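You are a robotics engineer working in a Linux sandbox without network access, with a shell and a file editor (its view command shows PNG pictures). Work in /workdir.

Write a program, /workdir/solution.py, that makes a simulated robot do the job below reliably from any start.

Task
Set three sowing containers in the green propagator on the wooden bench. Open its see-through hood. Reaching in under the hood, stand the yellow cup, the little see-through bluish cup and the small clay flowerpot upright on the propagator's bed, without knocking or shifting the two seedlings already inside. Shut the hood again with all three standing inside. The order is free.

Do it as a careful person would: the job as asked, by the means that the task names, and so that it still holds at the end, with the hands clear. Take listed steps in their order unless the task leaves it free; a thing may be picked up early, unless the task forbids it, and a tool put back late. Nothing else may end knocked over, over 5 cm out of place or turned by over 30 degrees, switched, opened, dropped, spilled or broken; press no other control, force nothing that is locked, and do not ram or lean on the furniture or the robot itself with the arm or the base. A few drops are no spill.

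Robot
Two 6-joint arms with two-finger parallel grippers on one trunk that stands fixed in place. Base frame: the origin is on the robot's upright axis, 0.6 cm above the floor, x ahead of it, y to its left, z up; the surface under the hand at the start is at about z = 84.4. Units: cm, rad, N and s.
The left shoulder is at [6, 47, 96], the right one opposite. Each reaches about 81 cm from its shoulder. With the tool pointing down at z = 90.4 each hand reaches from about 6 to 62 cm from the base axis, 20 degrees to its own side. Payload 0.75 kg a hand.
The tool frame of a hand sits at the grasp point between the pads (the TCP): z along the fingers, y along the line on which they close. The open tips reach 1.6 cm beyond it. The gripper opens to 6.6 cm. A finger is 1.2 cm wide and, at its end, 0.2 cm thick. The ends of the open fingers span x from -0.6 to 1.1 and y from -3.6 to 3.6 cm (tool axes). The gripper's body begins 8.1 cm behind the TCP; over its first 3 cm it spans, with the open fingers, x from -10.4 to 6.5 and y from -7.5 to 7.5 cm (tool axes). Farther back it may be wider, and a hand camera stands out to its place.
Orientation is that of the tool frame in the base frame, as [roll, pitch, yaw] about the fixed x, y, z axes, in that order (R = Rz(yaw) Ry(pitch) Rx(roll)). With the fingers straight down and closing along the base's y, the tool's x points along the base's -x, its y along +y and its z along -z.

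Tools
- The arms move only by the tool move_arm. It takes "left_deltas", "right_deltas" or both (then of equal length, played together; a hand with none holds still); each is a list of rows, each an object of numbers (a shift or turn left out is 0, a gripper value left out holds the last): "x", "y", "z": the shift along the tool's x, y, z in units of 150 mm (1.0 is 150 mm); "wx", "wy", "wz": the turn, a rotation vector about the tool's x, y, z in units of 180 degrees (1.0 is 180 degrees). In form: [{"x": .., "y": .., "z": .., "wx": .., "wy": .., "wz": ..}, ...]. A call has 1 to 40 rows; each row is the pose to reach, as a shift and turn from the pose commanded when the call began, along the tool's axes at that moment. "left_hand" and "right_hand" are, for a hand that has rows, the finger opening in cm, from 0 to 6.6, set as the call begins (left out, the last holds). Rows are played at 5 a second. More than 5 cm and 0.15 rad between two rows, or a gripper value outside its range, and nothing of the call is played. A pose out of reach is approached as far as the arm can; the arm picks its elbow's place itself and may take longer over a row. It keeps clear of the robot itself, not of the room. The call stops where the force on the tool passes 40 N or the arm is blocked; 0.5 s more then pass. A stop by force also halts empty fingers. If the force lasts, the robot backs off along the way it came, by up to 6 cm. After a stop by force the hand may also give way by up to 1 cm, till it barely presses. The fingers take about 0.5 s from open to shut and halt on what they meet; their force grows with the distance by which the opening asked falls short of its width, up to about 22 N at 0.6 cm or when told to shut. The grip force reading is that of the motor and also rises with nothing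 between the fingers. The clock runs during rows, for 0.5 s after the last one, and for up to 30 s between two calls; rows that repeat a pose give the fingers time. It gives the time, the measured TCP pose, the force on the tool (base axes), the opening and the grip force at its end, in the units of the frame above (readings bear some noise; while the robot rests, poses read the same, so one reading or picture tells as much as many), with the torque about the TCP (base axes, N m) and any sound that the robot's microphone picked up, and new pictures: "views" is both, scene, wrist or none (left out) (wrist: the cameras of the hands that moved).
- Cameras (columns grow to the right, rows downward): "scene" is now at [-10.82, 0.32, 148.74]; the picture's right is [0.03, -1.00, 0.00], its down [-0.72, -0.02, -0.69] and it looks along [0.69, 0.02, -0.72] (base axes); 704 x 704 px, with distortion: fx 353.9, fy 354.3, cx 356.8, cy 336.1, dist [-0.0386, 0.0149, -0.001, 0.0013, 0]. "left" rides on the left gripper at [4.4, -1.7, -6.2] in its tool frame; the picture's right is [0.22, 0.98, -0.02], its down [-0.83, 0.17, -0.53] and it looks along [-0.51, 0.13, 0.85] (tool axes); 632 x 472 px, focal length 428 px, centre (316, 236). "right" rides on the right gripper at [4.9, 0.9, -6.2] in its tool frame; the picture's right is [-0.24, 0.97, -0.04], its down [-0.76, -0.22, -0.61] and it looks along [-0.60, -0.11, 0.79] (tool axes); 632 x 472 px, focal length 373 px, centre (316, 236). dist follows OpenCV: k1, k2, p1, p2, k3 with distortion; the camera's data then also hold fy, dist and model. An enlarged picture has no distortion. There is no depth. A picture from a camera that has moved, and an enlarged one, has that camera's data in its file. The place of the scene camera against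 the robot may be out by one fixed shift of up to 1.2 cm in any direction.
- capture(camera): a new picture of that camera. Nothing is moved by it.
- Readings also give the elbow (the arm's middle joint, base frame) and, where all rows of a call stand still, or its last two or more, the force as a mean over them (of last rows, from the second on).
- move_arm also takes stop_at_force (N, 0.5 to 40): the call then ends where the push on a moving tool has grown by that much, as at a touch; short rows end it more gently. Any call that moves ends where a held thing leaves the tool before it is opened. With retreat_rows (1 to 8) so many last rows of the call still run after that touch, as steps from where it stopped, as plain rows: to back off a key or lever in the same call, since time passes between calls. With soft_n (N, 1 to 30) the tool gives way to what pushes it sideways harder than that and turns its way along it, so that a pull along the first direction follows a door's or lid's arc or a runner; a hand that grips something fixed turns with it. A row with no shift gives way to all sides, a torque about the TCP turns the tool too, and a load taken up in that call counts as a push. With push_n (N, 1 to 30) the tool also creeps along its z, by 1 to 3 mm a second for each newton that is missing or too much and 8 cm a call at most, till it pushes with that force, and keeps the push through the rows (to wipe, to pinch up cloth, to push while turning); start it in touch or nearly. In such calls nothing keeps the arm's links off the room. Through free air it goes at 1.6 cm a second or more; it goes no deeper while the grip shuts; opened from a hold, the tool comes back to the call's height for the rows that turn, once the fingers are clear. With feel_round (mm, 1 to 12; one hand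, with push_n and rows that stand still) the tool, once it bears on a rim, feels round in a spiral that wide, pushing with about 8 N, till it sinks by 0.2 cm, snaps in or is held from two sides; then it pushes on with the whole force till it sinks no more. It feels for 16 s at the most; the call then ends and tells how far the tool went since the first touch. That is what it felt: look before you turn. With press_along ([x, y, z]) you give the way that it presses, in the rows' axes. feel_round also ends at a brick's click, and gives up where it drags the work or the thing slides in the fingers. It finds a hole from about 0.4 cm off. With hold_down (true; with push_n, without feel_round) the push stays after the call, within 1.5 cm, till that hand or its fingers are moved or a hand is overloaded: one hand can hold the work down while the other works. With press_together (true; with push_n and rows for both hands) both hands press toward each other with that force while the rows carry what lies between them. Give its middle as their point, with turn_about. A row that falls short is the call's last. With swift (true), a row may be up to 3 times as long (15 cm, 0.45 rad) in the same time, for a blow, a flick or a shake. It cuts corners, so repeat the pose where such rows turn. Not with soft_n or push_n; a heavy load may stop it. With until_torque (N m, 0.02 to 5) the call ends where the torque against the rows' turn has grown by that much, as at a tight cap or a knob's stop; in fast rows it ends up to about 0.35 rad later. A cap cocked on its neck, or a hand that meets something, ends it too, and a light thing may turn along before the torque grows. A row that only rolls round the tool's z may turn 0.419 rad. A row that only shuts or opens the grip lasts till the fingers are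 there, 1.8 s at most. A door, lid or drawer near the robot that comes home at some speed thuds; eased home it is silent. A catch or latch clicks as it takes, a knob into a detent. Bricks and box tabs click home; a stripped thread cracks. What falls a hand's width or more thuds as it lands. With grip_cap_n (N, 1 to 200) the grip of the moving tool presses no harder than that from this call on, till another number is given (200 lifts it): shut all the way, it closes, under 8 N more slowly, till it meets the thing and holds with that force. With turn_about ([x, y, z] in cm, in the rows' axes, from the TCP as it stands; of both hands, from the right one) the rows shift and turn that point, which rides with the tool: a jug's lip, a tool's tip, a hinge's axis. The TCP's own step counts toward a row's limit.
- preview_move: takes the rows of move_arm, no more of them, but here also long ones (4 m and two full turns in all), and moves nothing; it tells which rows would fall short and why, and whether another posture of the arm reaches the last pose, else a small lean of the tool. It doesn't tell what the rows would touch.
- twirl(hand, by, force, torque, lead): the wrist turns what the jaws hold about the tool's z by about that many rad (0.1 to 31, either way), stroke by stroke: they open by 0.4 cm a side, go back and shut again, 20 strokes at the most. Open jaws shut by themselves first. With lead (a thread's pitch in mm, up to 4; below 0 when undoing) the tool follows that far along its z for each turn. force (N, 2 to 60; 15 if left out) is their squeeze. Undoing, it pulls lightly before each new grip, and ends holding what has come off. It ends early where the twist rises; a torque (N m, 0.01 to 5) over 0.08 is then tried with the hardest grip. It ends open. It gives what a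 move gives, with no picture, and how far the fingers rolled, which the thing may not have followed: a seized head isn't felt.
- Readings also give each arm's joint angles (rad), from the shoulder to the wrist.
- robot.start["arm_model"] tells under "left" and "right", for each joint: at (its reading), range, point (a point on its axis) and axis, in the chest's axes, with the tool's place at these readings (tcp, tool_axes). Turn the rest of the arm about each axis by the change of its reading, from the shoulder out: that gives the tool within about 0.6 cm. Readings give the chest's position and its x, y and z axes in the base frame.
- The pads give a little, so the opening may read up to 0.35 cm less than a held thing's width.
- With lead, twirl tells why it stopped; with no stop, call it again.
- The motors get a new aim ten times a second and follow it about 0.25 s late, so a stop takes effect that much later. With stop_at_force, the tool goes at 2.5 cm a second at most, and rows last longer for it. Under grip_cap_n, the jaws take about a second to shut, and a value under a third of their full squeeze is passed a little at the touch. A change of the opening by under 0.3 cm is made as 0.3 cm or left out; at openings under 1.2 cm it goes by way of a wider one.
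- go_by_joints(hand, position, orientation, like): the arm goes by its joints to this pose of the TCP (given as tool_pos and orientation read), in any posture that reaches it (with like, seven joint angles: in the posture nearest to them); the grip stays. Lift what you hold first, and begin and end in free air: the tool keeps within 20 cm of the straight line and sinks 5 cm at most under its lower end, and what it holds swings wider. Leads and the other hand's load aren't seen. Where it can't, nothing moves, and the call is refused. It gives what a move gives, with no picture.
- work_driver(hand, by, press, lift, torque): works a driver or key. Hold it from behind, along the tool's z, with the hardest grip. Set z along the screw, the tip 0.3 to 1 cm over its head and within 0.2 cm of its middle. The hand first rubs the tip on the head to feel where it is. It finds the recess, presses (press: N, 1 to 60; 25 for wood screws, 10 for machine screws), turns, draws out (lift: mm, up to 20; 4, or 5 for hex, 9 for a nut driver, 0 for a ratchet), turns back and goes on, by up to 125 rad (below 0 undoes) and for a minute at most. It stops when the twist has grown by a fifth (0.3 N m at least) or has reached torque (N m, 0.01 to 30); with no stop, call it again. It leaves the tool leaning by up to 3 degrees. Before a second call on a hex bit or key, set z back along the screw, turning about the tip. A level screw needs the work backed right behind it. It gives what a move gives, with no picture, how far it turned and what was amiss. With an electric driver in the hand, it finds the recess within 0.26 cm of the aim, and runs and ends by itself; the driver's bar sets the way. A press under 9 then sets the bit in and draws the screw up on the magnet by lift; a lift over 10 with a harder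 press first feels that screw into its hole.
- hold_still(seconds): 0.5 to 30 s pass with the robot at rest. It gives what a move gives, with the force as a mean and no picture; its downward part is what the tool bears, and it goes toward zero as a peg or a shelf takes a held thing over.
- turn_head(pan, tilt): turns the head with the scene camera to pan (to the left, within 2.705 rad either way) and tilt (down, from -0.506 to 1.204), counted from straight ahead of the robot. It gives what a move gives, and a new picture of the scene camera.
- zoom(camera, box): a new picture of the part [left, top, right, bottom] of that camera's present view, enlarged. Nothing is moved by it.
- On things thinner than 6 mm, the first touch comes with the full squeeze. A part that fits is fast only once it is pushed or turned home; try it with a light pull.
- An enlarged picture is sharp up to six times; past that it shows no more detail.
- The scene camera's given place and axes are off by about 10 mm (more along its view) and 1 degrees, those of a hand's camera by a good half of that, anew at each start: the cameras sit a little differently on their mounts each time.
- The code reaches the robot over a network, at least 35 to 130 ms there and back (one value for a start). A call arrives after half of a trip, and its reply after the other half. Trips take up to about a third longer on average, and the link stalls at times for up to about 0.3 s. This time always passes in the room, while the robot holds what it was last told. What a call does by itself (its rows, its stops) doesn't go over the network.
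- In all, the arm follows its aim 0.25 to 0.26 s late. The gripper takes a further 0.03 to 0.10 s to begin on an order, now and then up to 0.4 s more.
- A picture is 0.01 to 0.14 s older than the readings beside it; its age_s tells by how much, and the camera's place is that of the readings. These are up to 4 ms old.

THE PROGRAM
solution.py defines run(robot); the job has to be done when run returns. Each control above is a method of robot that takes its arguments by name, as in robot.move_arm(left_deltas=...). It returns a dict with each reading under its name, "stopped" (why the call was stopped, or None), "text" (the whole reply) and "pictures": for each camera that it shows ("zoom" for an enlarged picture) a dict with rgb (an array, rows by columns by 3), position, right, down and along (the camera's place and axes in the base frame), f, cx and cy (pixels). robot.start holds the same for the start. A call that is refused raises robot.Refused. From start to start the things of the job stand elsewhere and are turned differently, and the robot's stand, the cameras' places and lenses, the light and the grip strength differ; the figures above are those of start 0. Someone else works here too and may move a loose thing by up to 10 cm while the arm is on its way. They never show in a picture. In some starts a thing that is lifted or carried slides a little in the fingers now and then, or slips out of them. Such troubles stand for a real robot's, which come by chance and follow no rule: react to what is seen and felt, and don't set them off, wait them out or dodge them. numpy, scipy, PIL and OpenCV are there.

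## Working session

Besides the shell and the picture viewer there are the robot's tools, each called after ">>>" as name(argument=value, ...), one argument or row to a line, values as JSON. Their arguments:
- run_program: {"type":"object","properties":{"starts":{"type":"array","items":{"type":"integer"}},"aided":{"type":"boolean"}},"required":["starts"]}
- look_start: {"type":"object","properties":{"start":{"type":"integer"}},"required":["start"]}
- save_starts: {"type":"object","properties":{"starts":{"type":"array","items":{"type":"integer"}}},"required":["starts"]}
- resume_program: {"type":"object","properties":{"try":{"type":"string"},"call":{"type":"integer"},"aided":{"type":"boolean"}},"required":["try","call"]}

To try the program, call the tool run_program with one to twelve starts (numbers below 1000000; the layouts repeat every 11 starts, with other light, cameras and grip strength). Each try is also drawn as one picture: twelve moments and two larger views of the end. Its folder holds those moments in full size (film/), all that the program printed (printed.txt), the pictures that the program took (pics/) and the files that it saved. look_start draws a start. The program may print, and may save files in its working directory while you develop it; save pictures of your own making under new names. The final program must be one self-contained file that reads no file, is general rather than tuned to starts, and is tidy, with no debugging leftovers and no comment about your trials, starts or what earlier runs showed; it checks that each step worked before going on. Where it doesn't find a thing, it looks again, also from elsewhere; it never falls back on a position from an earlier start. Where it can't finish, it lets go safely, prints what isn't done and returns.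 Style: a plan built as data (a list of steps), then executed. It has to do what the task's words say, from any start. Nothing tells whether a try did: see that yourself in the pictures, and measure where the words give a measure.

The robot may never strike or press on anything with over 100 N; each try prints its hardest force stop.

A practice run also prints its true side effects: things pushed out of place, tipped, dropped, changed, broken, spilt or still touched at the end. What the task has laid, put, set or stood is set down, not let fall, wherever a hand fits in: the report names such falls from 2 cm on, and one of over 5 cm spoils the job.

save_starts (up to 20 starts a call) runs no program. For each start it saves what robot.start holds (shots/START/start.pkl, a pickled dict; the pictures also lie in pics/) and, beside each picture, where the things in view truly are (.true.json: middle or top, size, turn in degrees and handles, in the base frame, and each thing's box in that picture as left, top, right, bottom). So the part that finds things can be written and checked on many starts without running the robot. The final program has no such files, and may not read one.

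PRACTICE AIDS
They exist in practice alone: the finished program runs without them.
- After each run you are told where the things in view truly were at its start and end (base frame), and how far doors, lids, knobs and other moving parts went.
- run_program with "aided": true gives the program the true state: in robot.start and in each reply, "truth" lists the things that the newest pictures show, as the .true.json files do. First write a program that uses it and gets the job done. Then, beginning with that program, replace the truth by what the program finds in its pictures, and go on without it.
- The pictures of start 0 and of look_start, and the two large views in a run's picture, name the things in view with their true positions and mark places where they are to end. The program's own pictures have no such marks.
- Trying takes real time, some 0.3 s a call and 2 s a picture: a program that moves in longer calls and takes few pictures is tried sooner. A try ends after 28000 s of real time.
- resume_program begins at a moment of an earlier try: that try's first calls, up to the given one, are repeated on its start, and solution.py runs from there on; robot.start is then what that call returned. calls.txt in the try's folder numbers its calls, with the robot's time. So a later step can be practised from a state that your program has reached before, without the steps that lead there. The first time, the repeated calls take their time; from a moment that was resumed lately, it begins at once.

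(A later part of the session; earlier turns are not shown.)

```bash
cd /workdir; ls; wc -l src/*; cat build.sh; cat sim2.sh; ls runs | tail -20
```

```text
build.sh
dev
mont.py
pics
runs
shots
sim2.sh
solution.py
src
start0
tab.py
   183 src/a_geometry.py
   233 src/b_vision.py
   245 src/c_things.py
   235 src/d_arm.py
   141 src/e_route.py
   168 src/f_find.py
    93 src/g_calibrate.py
   165 src/h_pots.py
   180 src/i_survey.py
   264 src/j_choose.py
   218 src/k_act.py
   101 src/l_run.py
  2226 total
#!/bin/bash
# build.sh [experiment]: with an experiment or "debug", keeps the debugging hooks
cd /workdir
if [ -z "$1" ]; then cat src/*.py | grep -v '^ *DEBUG(' > solution.py
elif [ "$1" = debug ]; then cat src/*.py dev/x_common.py > solution.py
else cat src/*.py dev/x_common.py "$1" > solution.py; fi
python3 -c "import ast;ast.parse(open('solution.py').read())" && wc -l solution.py
#!/bin/bash
export OMP_NUM_THREADS=1 OPENBLAS_NUM_THREADS=1
cd /workdir; (timeout ${T:-560} python3 -u dev/sim.py $1 > /tmp/a.txt 2>&1 & timeout ${T:-560} python3 -u dev/sim.py $2 > /tmp/b.txt 2>&1; wait); cat /tmp/a.txt /tmp/b.txt | sed 's/array//g' | cut -c1-220
012_start1
012_start2
012_start3
012_start31
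012_start48
012_start7
013_start1
014_start2
015_start2
015_start3
016_start2
016_start3
017_start3
018_start3
019_start11
019_start12
019_start14
019_start15
019_start20
019_start21
```

```bash
cd /workdir; cat src/a_geometry.py src/b_vision.py src/c_things.py
```

```text
import copy
import itertools
from dataclasses import dataclass, field, replace

import cv2
import numpy as np
from scipy import ndimage
from scipy.sparse import csgraph
from scipy.spatial.transform import Rotation

# --------------------------------------------------------------------------------------
# Frames (4 x 4 matrices, singly or in stacks; cm and rad)
# --------------------------------------------------------------------------------------

X, Y, Z = 0, 1, 2


def turn(axis, angle):
    """The frame turned about one of its axes."""
    angle = np.asarray(angle, float)
    frame = np.tile(np.eye(4), angle.shape + (1, 1))
    i, j = (axis + 1) % 3, (axis + 2) % 3
    frame[..., i, i] = frame[..., j, j] = np.cos(angle)
    frame[..., j, i] = np.sin(angle)
    frame[..., i, j] = -frame[..., j, i]
    return frame


def shift(x=0.0, y=0.0, z=0.0):
    """The frame shifted along its axes."""
    offset = np.stack(np.broadcast_arrays(x, y, z), -1)
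    frame = np.tile(np.eye(4), offset.shape[:-1] + (1, 1))
    frame[..., :3, 3] = offset
    return frame


def frame_of(motion):
    """The frame for six numbers: a shift and a rotation vector."""
    motion = np.array(motion, float)
    frame = shift(motion[..., 0], motion[..., 1], motion[..., 2])
    frame[..., :3, :3] = Rotation.from_rotvec(motion[..., 3:6]).as_matrix()
    return frame


def motion_of(frame):
    """The shift and rotation vector of a frame."""
    rotation = Rotation.from_matrix(frame[..., :3, :3]).as_rotvec()
    return np.concatenate([frame[..., :3, 3], rotation], -1)


def inverse(frame):
    return np.linalg.inv(frame)


def place(frame, points):
    """Points given in a frame, in the frame's parent."""
    return np.asarray(points, float) @ frame[:3, :3].T + frame[:3, 3]


def spread_over(frames, points):
    """The same points given in each of a stack of frames, in the frames' parent."""
    return points @ frames[..., :3, :3].mT + frames[..., None, :3, 3]


def local(frame, points):
    """Points given in a frame's parent, in the frame."""
    return (np.asarray(points, float) - frame[:3, 3]) @ frame[:3, :3]


def dot(a, b):
    return np.einsum("...i,...i", a, b)


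def length(vectors):
    return np.sqrt(dot(vectors, vectors))


def unit(vectors):
    return vectors / np.maximum(length(vectors), 1e-9)[..., None]


def wrap(angle):
    return (angle + np.pi) % (2 * np.pi) - np.pi


def grid(*axes):
    """All combinations of the axes' values, as rows."""
    return np.stack(np.meshgrid(*axes, indexing="ij"), -1).reshape(-1, len(axes)).astype(float)


def slopes(function, x, step=1e-4):
    """The function's value at x, and its derivatives along a new last axis."""
    value = function(x)
    return value, np.stack([(function(x + d) - value) / step for d in step * np.eye(len(x))], -1)


def box_distance(points, low, high):
    beyond = np.maximum(np.asarray(low) - points, points - np.asarray(high))
    most = np.maximum(np.maximum(beyond[..., X], beyond[..., Y]), beyond[..., Z])
    return length(np.maximum(beyond, 0)) + np.minimum(most, 0)


def rod_distance(points, start, end):
    along, offsets = end - start, points - start
    share = np.clip(dot(offsets, along) / dot(along, along), 0, 1)
    return length(offsets - share[..., None] * along)


# --------------------------------------------------------------------------------------
# The arms' kinematics and shape
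# --------------------------------------------------------------------------------------

SIDES = {"left": 1, "right": -1}
UPPER_ARM, FOREARM, HAND, ELBOW_BEND = 30.585, 30.0, 19.98, 0.196
JOINT_RANGE = np.array([[-2.2, 2.2], [-1.65, 1.17], [0.36, 2.98],
                        [-2.93, 2.93], [-1.72, 2.05], [-2.93, 2.93]])
WRIST_TO_TOOL = shift(x=HAND) @ turn(Y, np.pi / 2)

# Balls (x, y, z, radius) that cover one finger, from its pad outward, and the gripper's body.
FINGER_BALLS = np.array([(0.25, 0.1, 1.2, 0.5)] + [
    (0.15 + side * x, y, z, radius) for side in (1, -1) for x, y, z, radius in
    [(0.6, 0.3, 0.0, 0.55), (1.15, 0.6, -1.5, 0.75), (1.65, 0.9, -3.2, 1.0),
     (1.7, 1.0, -5.0, 1.2)]])
FINGER_HULL = np.array([(x, y, z) for xs, ys, z in [((-0.3, 0.8), (0, 0.2), 1.6),
                                                    ((-2.6, 2.2), (0.4, 2.3), -4.4),
                                                    ((1.5, 2.9), (0.4, 2.3), -4.6)]
                        for x in xs for y in ys])
BODY_BALLS = np.array(
    [(x, y, -7.9, 1.75) for x in (-0.9, 0.9) for y in (-6.4, -3.8, -1.3, 1.3, 3.8, 6.4)]
    + [(-2.8, 0, -8.7, 1.6), (-1.6, 0, -10.8, 3.0), (-5.5, 0, -11.7, 2.0), (-9, 1, -11, 2.6),
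       (-9, -1, -11, 2.6), (0, 0, -14.5, 3.3), (0, 0, -17.5, 3.4)])


def links(q):
    """The elbow's and wrist's places and the tool's frame, from the shoulder, at joints q."""
    q = np.moveaxis(np.asarray(q, float), -1, 0)
    elbow = turn(Z, q[0]) @ turn(Y, q[1] + ELBOW_BEND) @ shift(z=UPPER_ARM)
    wrist = elbow @ turn(Y, q[2] - ELBOW_BEND - np.pi / 2) @ shift(x=FOREARM)
    tool = wrist @ turn(X, q[3]) @ turn(Y, q[4]) @ turn(X, q[5]) @ WRIST_TO_TOOL
    return elbow[..., :3, 3], wrist[..., :3, 3], tool


def joints_for(tool):
    """Joint angles for a tool frame, with the wrist bent as at the start; NaN if none."""
    wrist = tool @ inverse(WRIST_TO_TOOL)
    x, y, z = np.moveaxis(wrist[..., :3, 3], -1, 0)
    span = x * x + y * y + z * z
    with np.errstate(invalid="ignore"):
        lift = np.arccos((UPPER_ARM ** 2 + span - FOREARM ** 2) / (2 * UPPER_ARM * np.sqrt(span)))
        fold = np.arccos((span - UPPER_ARM ** 2 - FOREARM ** 2) / (2 * UPPER_ARM * FOREARM))
        q = [np.arctan2(y, x), np.arctan2(np.hypot(x, y), z) - lift - ELBOW_BEND, fold + ELBOW_BEND]
        rest = turn(Y, np.pi / 2 - q[1] - q[2]) @ turn(Z, -q[0]) @ wrist
        q += [np.arctan2(rest[..., 1, 0], -rest[..., 2, 0]),
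              np.arccos(np.clip(rest[..., 0, 0], -1, 1)),
              np.arctan2(rest[..., 0, 1], rest[..., 0, 2])]
    return np.stack(q, -1)


def in_range(q, spare=0.0):
    return ((q >= JOINT_RANGE[:, 0] + spare) & (q <= JOINT_RANGE[:, 1] - spare)).all(-1)


def loads(q):
    """Roughly the torque (N m) that the arm's own weight puts on each joint."""
    q = np.asarray(q, float)
    elbow, wrist, tool = links(q)
    hand = tool[..., :3, 3] - 10.5 * tool[..., :3, Z] - 1.5 * tool[..., :3, X]
    forearm = 0.4 * elbow + 0.6 * wrist
    across = turn(Z, q[..., 0])[..., :3, Y]
    along = unit(wrist - elbow)
    wrist_axis = np.cos(q[..., 3:4]) * across + np.sin(q[..., 3:4]) * np.cross(along, across)

    def about(axis, *weighted_levers):
        return (np.cross(sum(weighted_levers), [0, 0, -0.0981]) * axis).sum(-1)

    return np.stack([0 * q[..., 0],
                     about(across, 0.55 * elbow, 0.75 * forearm, 0.75 * hand),
                     about(across, 0.75 * (forearm - elbow), 0.75 * (hand - elbow)),
                     about(along, 0.75 * (hand - wrist)),
                     about(wrist_axis, 0.75 * (hand - wrist)),
                     about(tool[..., :3, Z], 0.75 * (hand - wrist))], -1)


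# --------------------------------------------------------------------------------------
# Pictures, and the fitting of outlines to them
# --------------------------------------------------------------------------------------

DIRECTIONS = 8


def camera_frame(picture):
    """A picture's camera as a frame: x to the right, y down, z along its view."""
    frame = np.eye(4)
    frame[:3] = np.transpose([picture[key] for key in ("right", "down", "along", "position")])
    return frame_of(motion_of(frame))


def direction_index(normals):
    angles = np.arctan2(normals[:, 1], normals[:, 0])
    return np.rint(angles * DIRECTIONS / np.pi).astype(int) % DIRECTIONS


class View:
    """A picture together with the frame in which its camera is believed to be."""

    def __init__(self, picture, frame):
        self.frame = frame
        self.focal = np.array([picture["f"], picture.get("fy", picture["f"])])
        self.centre = np.array([picture["cx"], picture["cy"]])
        self.distortion = picture.get("dist")
        self.size = np.array(picture["rgb"].shape[1::-1])
        self.rgb = cv2.GaussianBlur(np.asarray(picture["rgb"], np.float32), (0, 0), 1.1)
        red, green, blue = np.moveaxis(np.log(self.rgb + 25), -1, 0)
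        self.tone = np.dstack([(red + green + blue) / 4, 1.6 * (red - green),
                               0.5 * (red + green) - blue])
        self.hidden = np.zeros(self.rgb.shape[:2], np.uint8)
        self._edge_distances = None

    @property
    def eye(self):
        return self.frame[:3, 3]

    def copy(self):
        view = copy.copy(self)
        view.hidden = self.hidden.copy()
        return view

    def pixels(self, points, frame=None):
        """Where points show; those behind the camera fall far outside the picture."""
        seen = local(self.frame if frame is None else frame, points)
        flat = seen[..., :2] / np.maximum(seen[..., 2:], 1e-3)
        if self.distortion is not None:
            k1, k2, p1, p2, k3 = self.distortion
            x, y = np.moveaxis(np.clip(flat, -2, 2), -1, 0)
            r = x * x + y * y
            bulge = k1 * r + k2 * r * r + k3 * r ** 3
            flat = flat + (r < 3.5)[..., None] * np.stack(
                [x * bulge + 2 * p1 * x * y + p2 * (r + 2 * x * x),
                 y * bulge + p1 * (r + 2 * y * y) + 2 * p2 * x * y], -1)
        return self.centre + self.focal * flat

    def at(self, image, pixels):
        """An image's values at the nearest pixels."""
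        index = np.clip(np.rint(pixels), 0, self.size - 1).astype(int)
        return image[index[..., 1], index[..., 0]]

    def shows(self, pixels):
        inside = ((pixels >= 3) & (pixels < self.size - 3)).all(-1)
        return inside & (self.at(self.hidden, pixels) == 0)

    def hide_balls(self, centres, radii):
        """Leaves out of all fits what these balls cover."""
        depths = local(self.frame, centres)[:, Z]
        for pixel, depth, radius in zip(self.pixels(centres), depths, radii):
            if depth > radius and np.abs(pixel).max() < 3000:
                size = int(self.focal[0] * radius / depth) + 3
                cv2.circle(self.hidden, (int(pixel[0]), int(pixel[1])), size, 1, -1)

    def hull(self, points):
        return cv2.convexHull(np.int32(np.clip(self.pixels(points), -9000, 9000)))

    def hide_hull(self, points, border):
        """Leaves out of all fits what a convex body covers, and a border of some pixels."""
        if local(self.frame, points)[:, Z].min() > 0.2:
            hull = self.hull(points)
            cv2.fillConvexPoly(self.hidden, hull, 1)
            cv2.polylines(self.hidden, [hull], True, 1, 2 * border + 1)

    def uncover_hull(self, points):
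        if len(points) > 2 and local(self.frame, points)[:, Z].min() > 0.2:
            cv2.fillConvexPoly(self.hidden, self.hull(points), 0)

    def edge_distances(self):
        """For each direction of edges, every pixel's distance from the nearest such edge."""
        if self._edge_distances is None:
            smooth = cv2.GaussianBlur(self.tone, (0, 0), 1.0)
            dx, dy = (cv2.Sobel(smooth, cv2.CV_32F, i, 1 - i) / 8 for i in (1, 0))
            xx, xy, yy = (dx * dx).sum(-1), (dx * dy).sum(-1), (dy * dy).sum(-1)
            strength, angle = np.sqrt(xx + yy), 0.5 * np.arctan2(2 * xy, xx - yy)
            floor = 1e4 * max(0.008, 2.2 * np.median(strength))
            edges = cv2.Canny(np.int16(1e4 * strength * np.cos(angle)),
                              np.int16(1e4 * strength * np.sin(angle)),
                              floor, 1.7 * floor, L2gradient=True) > 0
            self._edge_distances = np.stack([
                cv2.distanceTransform(
                    np.uint8(~(edges & (np.abs(wrap(2 * (angle - direction))) < 0.7))),
                    cv2.DIST_L2, 3)
                for direction in np.arange(DIRECTIONS) * np.pi / DIRECTIONS])
        return self._edge_distances

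    def edge_match(self, outline):
        """How well an outline lies on edges as it is (0 to 1); what is hidden counts a little."""
        here = self.pixels(outline[:, :3])
        along = self.pixels(outline[:, :3] + 0.01 * outline[:, 3:6]) - here
        gaps = self.at(np.moveaxis(self.edge_distances(), 0, -1), here)
        gaps = gaps[np.arange(len(here)), direction_index(along[:, ::-1] * [1, -1])]
        match = np.where(self.shows(here), np.exp(-gaps ** 2 / 32), 0.3)
        return np.average(match, weights=outline[:, 6])

    def nearest_edges(self, pixels, normals, reach):
        """How far along each normal the best edge lies, and how clear it is (0 to 1)."""
        offsets = np.arange(-reach - 1.5, reach + 1.6, 0.5)
        grid = pixels[:, None] + normals[:, None] * offsets[:, None]
        sideways = normals[:, None, ::-1] * [1, -1]
        profile = np.mean([cv2.remap(self.tone, np.float32(grid + k * sideways), None,
                                     cv2.INTER_LINEAR, borderMode=cv2.BORDER_REPLICATE)
                           for k in (-3, -1.5, 0, 1.5, 3)], 0)
        step = length(profile[:, 4:] - profile[:, :-4])
        peaks = step[:, 1:-1] * (step[:, 1:-1] >= np.maximum(step[:, 2:], step[:, :-2]))
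        clear = peaks ** 2 / (peaks ** 2 + 0.03 ** 2)
        offsets = offsets[3:-3]
        best = np.argmax(np.sqrt(peaks) * clear * np.exp(-0.5 * (offsets / reach) ** 2), 1)
        return offsets[best], clear[np.arange(len(best)), best]


# An outline is an array of rows: a point, the edge's direction there, and a weight that
# is 0 where the edge doesn't show.

def straight_edge(start, end, count, weight=1.0):
    start, end = np.array(start, float), np.array(end, float)
    rows = np.empty((count, 7))
    rows[:, :3] = start + (end - start) * ((np.arange(count) + 0.5) / count)[:, None]
    rows[:, 3:6], rows[:, 6] = unit(end - start), weight
    return rows


def round_edge(radius, height, angles, weight=1.0):
    cos, sin = np.cos(angles), np.sin(angles)
    return np.stack(np.broadcast_arrays(radius * cos, radius * sin, height, -sin, cos, 0.0,
                                        weight), -1)


def rod_edges(start, end, radius, eye, count, outward=np.zeros(3)):
    """Both flanks of a rod; with outward, only those that face outward along each axis."""
    start, end = np.array(start, float), np.array(end, float)
    flank = radius * unit(np.cross(end - start, eye - start))
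    return [straight_edge(start + n, end + n, count, (n * outward > -1e-9).all())
            for n in (flank, -flank)]


def carried(frame, outline):
    """An outline given in a frame, in the frame's parent."""
    return np.c_[place(frame, outline[:, :3]), outline[:, 3:6] @ frame[:3, :3].T, outline[:, 6]]


@dataclass
class Fit:
    values: np.ndarray
    information: np.ndarray  # what the picture alone tells about the values
    support: float           # the share of the visible outline that lies on edges
    visible: float           # the share of the outline that is in the picture


def fit_outline(view, model, spread, search=True):
    """Finds the values for which model(values), an outline and a camera frame, fits a view.

    The values are expected near 0, with the given standard deviations.
    """
    spread = np.array(spread, float)

    def pixels(u):
        outline, frame = model(u * spread)
        return view.pixels(outline[:, :3], frame)

    def linearised(u):
        outline, frame = model(u * spread)
        here, slope = slopes(pixels, u)
        along = unit(view.pixels(outline[:, :3] + 0.01 * outline[:, 3:6], frame) - here)
        seen = (outline[:, 6] > 0) & view.shows(here)
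        share = outline[seen, 6].sum() / outline[:, 6].sum()
        return here[seen], slope[seen], along[seen, ::-1] * [1, -1], outline[seen, 6], share

    def refined(u):
        for reach in (8, 5, 3, 2, 2):
            here, slope, normals, weights, share = linearised(u)
            if len(here) < 12:
                return Fit(u * spread, np.zeros((len(u), len(u))), 0.0, share)
            offsets, clear = view.nearest_edges(here, normals, reach)
            across, step = np.einsum("ni,nik->nk", normals, slope), 0 * u
            for _ in range(4):
                trust = weights * clear / (1 + ((offsets - across @ step) / (0.3 * reach)) ** 2)
                information = 0.5 * across.T @ (across * trust[:, None])
                step = np.linalg.solve(information + np.eye(len(u)),
                                       0.5 * across.T @ (trust * offsets) - u)
            u = u + step
        support = np.average(clear * np.exp(-(offsets - across @ step) ** 2 / 3), weights=weights)
        return Fit(u * spread, information / np.outer(spread, spread), support, share)

    def searched(u, blurs, random):
        """An annealed random search on the distances to edges."""
        here, slope, normals, weights, _ = linearised(u)
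        if len(here) < 12:
            return u
        directions = direction_index(normals)
        motion = np.einsum("nik,nil->kl", slope, slope) / len(here)
        best = u[None]
        for scatter, blur in zip(blurs, blurs[1:]):
            root = np.linalg.cholesky(inverse(np.eye(len(u)) + motion / scatter ** 2))
            trials = best[random.integers(len(best), size=2000)]
            trials = np.vstack([best, trials + random.normal(size=trials.shape) @ root.T])
            moved = here + np.tensordot(trials - u, slope, (1, 2))
            index = np.clip(moved + 0.5, 0, view.size - 1).astype(int)
            gaps = view.edge_distances()[directions, index[..., 1], index[..., 0]]
            cost = np.minimum(gaps / (2 * blur), 1) @ weights / weights.sum()
            best = trials[np.argsort(cost + 0.003 * (trials ** 2).sum(1))[:40]]
        return best[0]

    starts = [np.zeros(len(spread))]
    if search:
        random = np.random.default_rng(0)
        for blurs in ((1e3, 16, 11, 8), (1e3, 8, 8, 6), (1e3, 5, 5, 4)):
            starts.append(searched(searched(starts[0], blurs, random), (6, 4, 3, 2), random))
    return max(map(refined, starts),
               key=lambda fit: fit.support - 0.003 * ((fit.values / spread) ** 2).sum())


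# --------------------------------------------------------------------------------------
# The things of the job. The world's frame is the propagator's: it lies on the bench
# under the middle of the bed, with x toward the hinge and z up.
# --------------------------------------------------------------------------------------

BED_HEIGHT, BED_HALF = 5.0, np.array([11.0, 19.0])
BASE_LOW, BASE_HIGH = np.array([-13.0, -21.0, 0.0]), np.array([13.0, 21.0, BED_HEIGHT])
BASE_ROUNDING, CONTROLS_DEPTH = 0.6, 2.8
HOOD_LOW, HOOD_HIGH = np.array([-12.5, -20.5, 5.2]), np.array([12.5, 20.5, 20.1])
HINGE, HANDLE = np.array([12.8, 0.0, 6.0]), np.array([-15.75, 0.0, 12.05])
HANDLE_HALF, HANDLE_RADIUS, HOOD_WALL = 5.0, 0.48, 0.3
HOOD_OPEN = np.radians(48)


def box_corners(low, high):
    return grid(*zip(low, high))


def box_edges(low, high):
    """The twelve edges of a box, each as its two ends."""
    return [(a, b) for a, b in itertools.combinations(box_corners(low, high), 2)
            if (a != b).sum() == 1]


def hood_frame(angle):
    return shift(*HINGE) @ turn(Y, angle) @ shift(*-HINGE)


def base_outline(eye):
    low, high = BASE_LOW + BASE_ROUNDING, BASE_HIGH - BASE_ROUNDING
    return np.vstack([edge for a, b in box_edges(low, high) for edge in
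                      rod_edges(a, b, BASE_ROUNDING, eye, 4 + int(length(b - a) / 2),
                                a + b - low - high)])


def hood_outline(angle, eye):
    eye = local(hood_frame(angle), eye)
    edges = [straight_edge(a, b, int(length(b - a) / 2), 0.5)
             for a, b in box_edges(HOOD_LOW, HOOD_HIGH)]
    bar = np.array([0, HANDLE_HALF - 1, 0])
    edges += rod_edges(HANDLE - bar, HANDLE + bar, HANDLE_RADIUS, eye, 10)
    for y in (HANDLE_HALF, -HANDLE_HALF):
        edges += rod_edges(HANDLE + [1, y, 0], HANDLE + [2.8, y, 0], HANDLE_RADIUS, eye, 4)
    return carried(hood_frame(angle), np.vstack(edges))


def propagator_outline(angle, eye):
    return np.vstack([base_outline(eye), hood_outline(angle, eye)])


def base_distance(points):
    return box_distance(points, BASE_LOW - [CONTROLS_DEPTH, 0, 0], BASE_HIGH)


def ground_under(points):
    """Points dropped onto the bench or the bed."""
    points = points * [1, 1, 0]
    points[..., Z] = BED_HEIGHT * (box_distance(points, BASE_LOW, BASE_HIGH) <= 0)
    return points


def hood_distance(points, angle):
    """The distance from the hood's walls and roof."""
    points = local(hood_frame(angle), points)
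    points[..., :2] = np.abs(points[..., :2])
    return np.min([box_distance(points, np.where(axis, HOOD_HIGH - HOOD_WALL, HOOD_LOW), HOOD_HIGH)
                   for axis in np.eye(3)], 0)


def handle_distance(points, angle):
    half = np.array([0, HANDLE_HALF, 0]) + HANDLE_RADIUS
    return box_distance(local(hood_frame(angle), points), HANDLE - half,
                        np.r_[HOOD_LOW[X], HANDLE[1:]] + half)


@dataclass(frozen=True)
class Kind:
    """A kind of conical pot. Its true size is measured; its proportions are these."""
    name: str
    radius: float   # typical, at the rim
    height: float   # in rim radii
    profile: tuple  # cones, each (height, radius) below and above, as shares of the rim's
    wall: float     # its thickness in cm
    tint: tuple     # its tone less that of the bench's wood
    shade: float    # how much darker its inside may be
    heavy: bool = False

    def standing(self, foot):
        return Pot(self, shift(*foot), self.radius, self.radius * self.height)


CONTAINERS = (
    Kind("yellow cup", 3.82, 2.63, ((0, 0.785, 1, 1),), 0.32, (-0.15, 0.0, 0.73), 0.7),
    Kind("bluish cup", 3.03, 2.0, ((0, 0.807, 1, 1),), 0.3, (0.0, -0.41, -0.44), 0.15),
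    Kind("clay flowerpot", 3.8, 1.75, ((0, 0.704, 0.8, 0.925), (0.8, 0.99, 1, 1)), 0.4,
         (-0.43, 0.45, 0.15), 0.7, heavy=True))
SEEDLING = Kind("seedling", 3.3, 1.9, ((0, 0.72, 1, 1),), 0.2, (-0.6, -0.3, -0.35), 0.0)


@dataclass(frozen=True, eq=False)
class Pot:
    """A container or a seedling's pot; its frame lies in the middle of its foot."""
    kind: Kind
    frame: np.ndarray
    radius: float
    height: float

    @property
    def foot(self):
        return self.frame[:3, 3]

    @property
    def middle(self):
        return place(self.frame, [0, 0, self.height / 2])

    @property
    def foot_radius(self):
        return self.radius * self.kind.profile[0][1]

    @property
    def tilt(self):
        return np.arccos(np.clip(self.frame[Z, Z], -1, 1))

    @property
    def drop(self):
        """The shift that brings it down onto the bench or the bed."""
        wall = place(self.frame, self.rings(count=24))
        return shift(z=ground_under(self.middle)[Z] - wall[:, Z].min())

    def at(self, frame):
        return replace(self, frame=frame)

    def lying(self, ground, heading):
        """The pot on its side, with its middle over a point of the ground."""
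        taper = np.arctan2(self.radius - self.foot_radius, self.height)
        return self.at(shift(*ground) @ shift(z=self.radius_at(self.height / 2)) @ turn(Z, heading)
                       @ turn(Y, np.pi / 2 - taper) @ shift(z=-self.height / 2))

    def resting(self):
        """The pot standing or lying on what is under it, whichever it is nearer to."""
        ground, (x, y, _) = ground_under(self.middle), self.frame[:3, Z]
        return self.at(shift(*ground)) if self.tilt < 0.7 else self.lying(ground, np.arctan2(y, x))

    def varied(self, values):
        """The pot shifted (three values), tilted about its rim (two), scaled and stretched."""
        rim = shift(z=self.height)
        return Pot(self.kind, self.frame @ rim @ frame_of([*values[:5], 0]) @ inverse(rim),
                   self.radius * (1 + values[5]), self.height * (1 + values[5] + values[6]))

    def radius_at(self, z):
        return np.interp(z, [0, self.height], [self.foot_radius, self.radius])

    def distance(self, points):
        points = local(self.frame, points)
        z = points[..., Z]
        out = length(points[..., :2]) - self.radius_at(z)
        up = np.maximum(z - self.height, -z)
        return np.hypot(np.maximum(out, 0), np.maximum(up, 0)) + np.minimum(np.maximum(out, up), 0)

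    def rings(self, shares=(0, 0.5, 1), count=10, grow=0.0):
        """Points round its wall, in its own frame."""
        angles = np.arange(count) * 2 * np.pi / count
        return np.vstack([round_edge(self.radius_at(z) + grow, z, angles)[:, :3]
                          for z in np.multiply(shares, self.height)])

    def outline(self, eye):
        eye = local(self.frame, eye)
        facing, far = np.arctan2(eye[Y], eye[X]), length(eye[:2])
        cones = np.multiply(self.kind.profile, [self.height, self.radius] * 2)
        edges = []
        for z0, r0, z1, r1 in cones:
            half = np.arccos(np.clip((r0 + (r1 - r0) * (eye[Z] - z0) / (z1 - z0)) / far, -1, 0.98))
            angles = facing + half * np.linspace(-1, 1, 20)
            low, high = round_edge(r0, z0, angles, half > 0.3), round_edge(r1, z1, angles)
            edges += [low] + [straight_edge(low[i, :3], high[i, :3], 2 + round(13 * share),
                                            half > 0.3)
                              for i in (0, -1) for share in [(z1 - z0) / self.height]]
        around = np.linspace(-np.pi, np.pi, 48, endpoint=False)
        from_above = eye[Z] > self.height
        edges.append(round_edge(self.radius, self.height, facing + around,
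                                from_above | (np.abs(around) < half)))
        edges.append(round_edge(self.radius - self.kind.wall, self.height, facing + around[::2],
                                0.6 * from_above))
        return carried(self.frame, np.vstack(edges))


class Clutter:
    """Whatever else stands on the bench, as filled cells of a grid over it."""
    CORNER, CELL, SHAPE = np.array([-30.0, -150.0, 0.0]), 1.5, (64, 140, 32)

    def __init__(self, filled, bare):
        self.filled, self.bare = filled, bare
        self.distances = self.CELL * ndimage.distance_transform_edt(~filled)
        self.rooms = self.CELL * ndimage.distance_transform_edt(bare)

    @classmethod
    def centres(cls):
        return cls.CORNER + cls.CELL * np.moveaxis(np.indices(cls.SHAPE), 0, -1)

    def look_up(self, table, points):
        cells = np.moveaxis((points - self.CORNER) / self.CELL, -1, 0)[:table.ndim]
        return ndimage.map_coordinates(table, cells, order=1, mode="nearest")

    def distance(self, points):
        outside = box_distance(points, self.CORNER, self.CORNER + self.CELL * np.array(self.SHAPE))
        return np.hypot(self.look_up(self.distances, points), np.maximum(outside, 0))

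    def room(self, points):
        """How far the bench was seen to be bare round these points."""
        return self.look_up(self.rooms, points)


@dataclass(frozen=True)
class Scene:
    """What the arms have to keep clear of."""
    hood_angle: float = 0.0
    containers: dict = field(default_factory=dict)
    seedlings: tuple = ()
    clutter: Clutter = None
    awkward: tuple = ()  # tool frames at which something didn't work

    def with_pot(self, pot):
        """The scene with a container resting where it was last seen."""
        return replace(self, containers={**self.containers, pot.kind: pot.resting()})

    def without(self, *kinds):
        return replace(self, containers={kind: pot for kind, pot in self.containers.items()
                                         if kind not in kinds})

    def support_distance(self, points):
        return np.minimum(points[..., Z], base_distance(points))

    def thing_distance(self, points):
        """The distance from all but bench and base, less an allowance for delicate things."""
        distances = [hood_distance(points, self.hood_angle),
                     handle_distance(points, self.hood_angle)]
        distances += [pot.distance(points) for pot in self.containers.values()]
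        for pot in self.seedlings:
            leaves = place(pot.frame, [0, 0, pot.height + 1.5])
            distances += [pot.distance(points) - 0.5, length(points - leaves) - 2.5]
        if self.clutter:
            distances.append(self.clutter.distance(points) - 1.5)
        return np.min(distances, 0)
```

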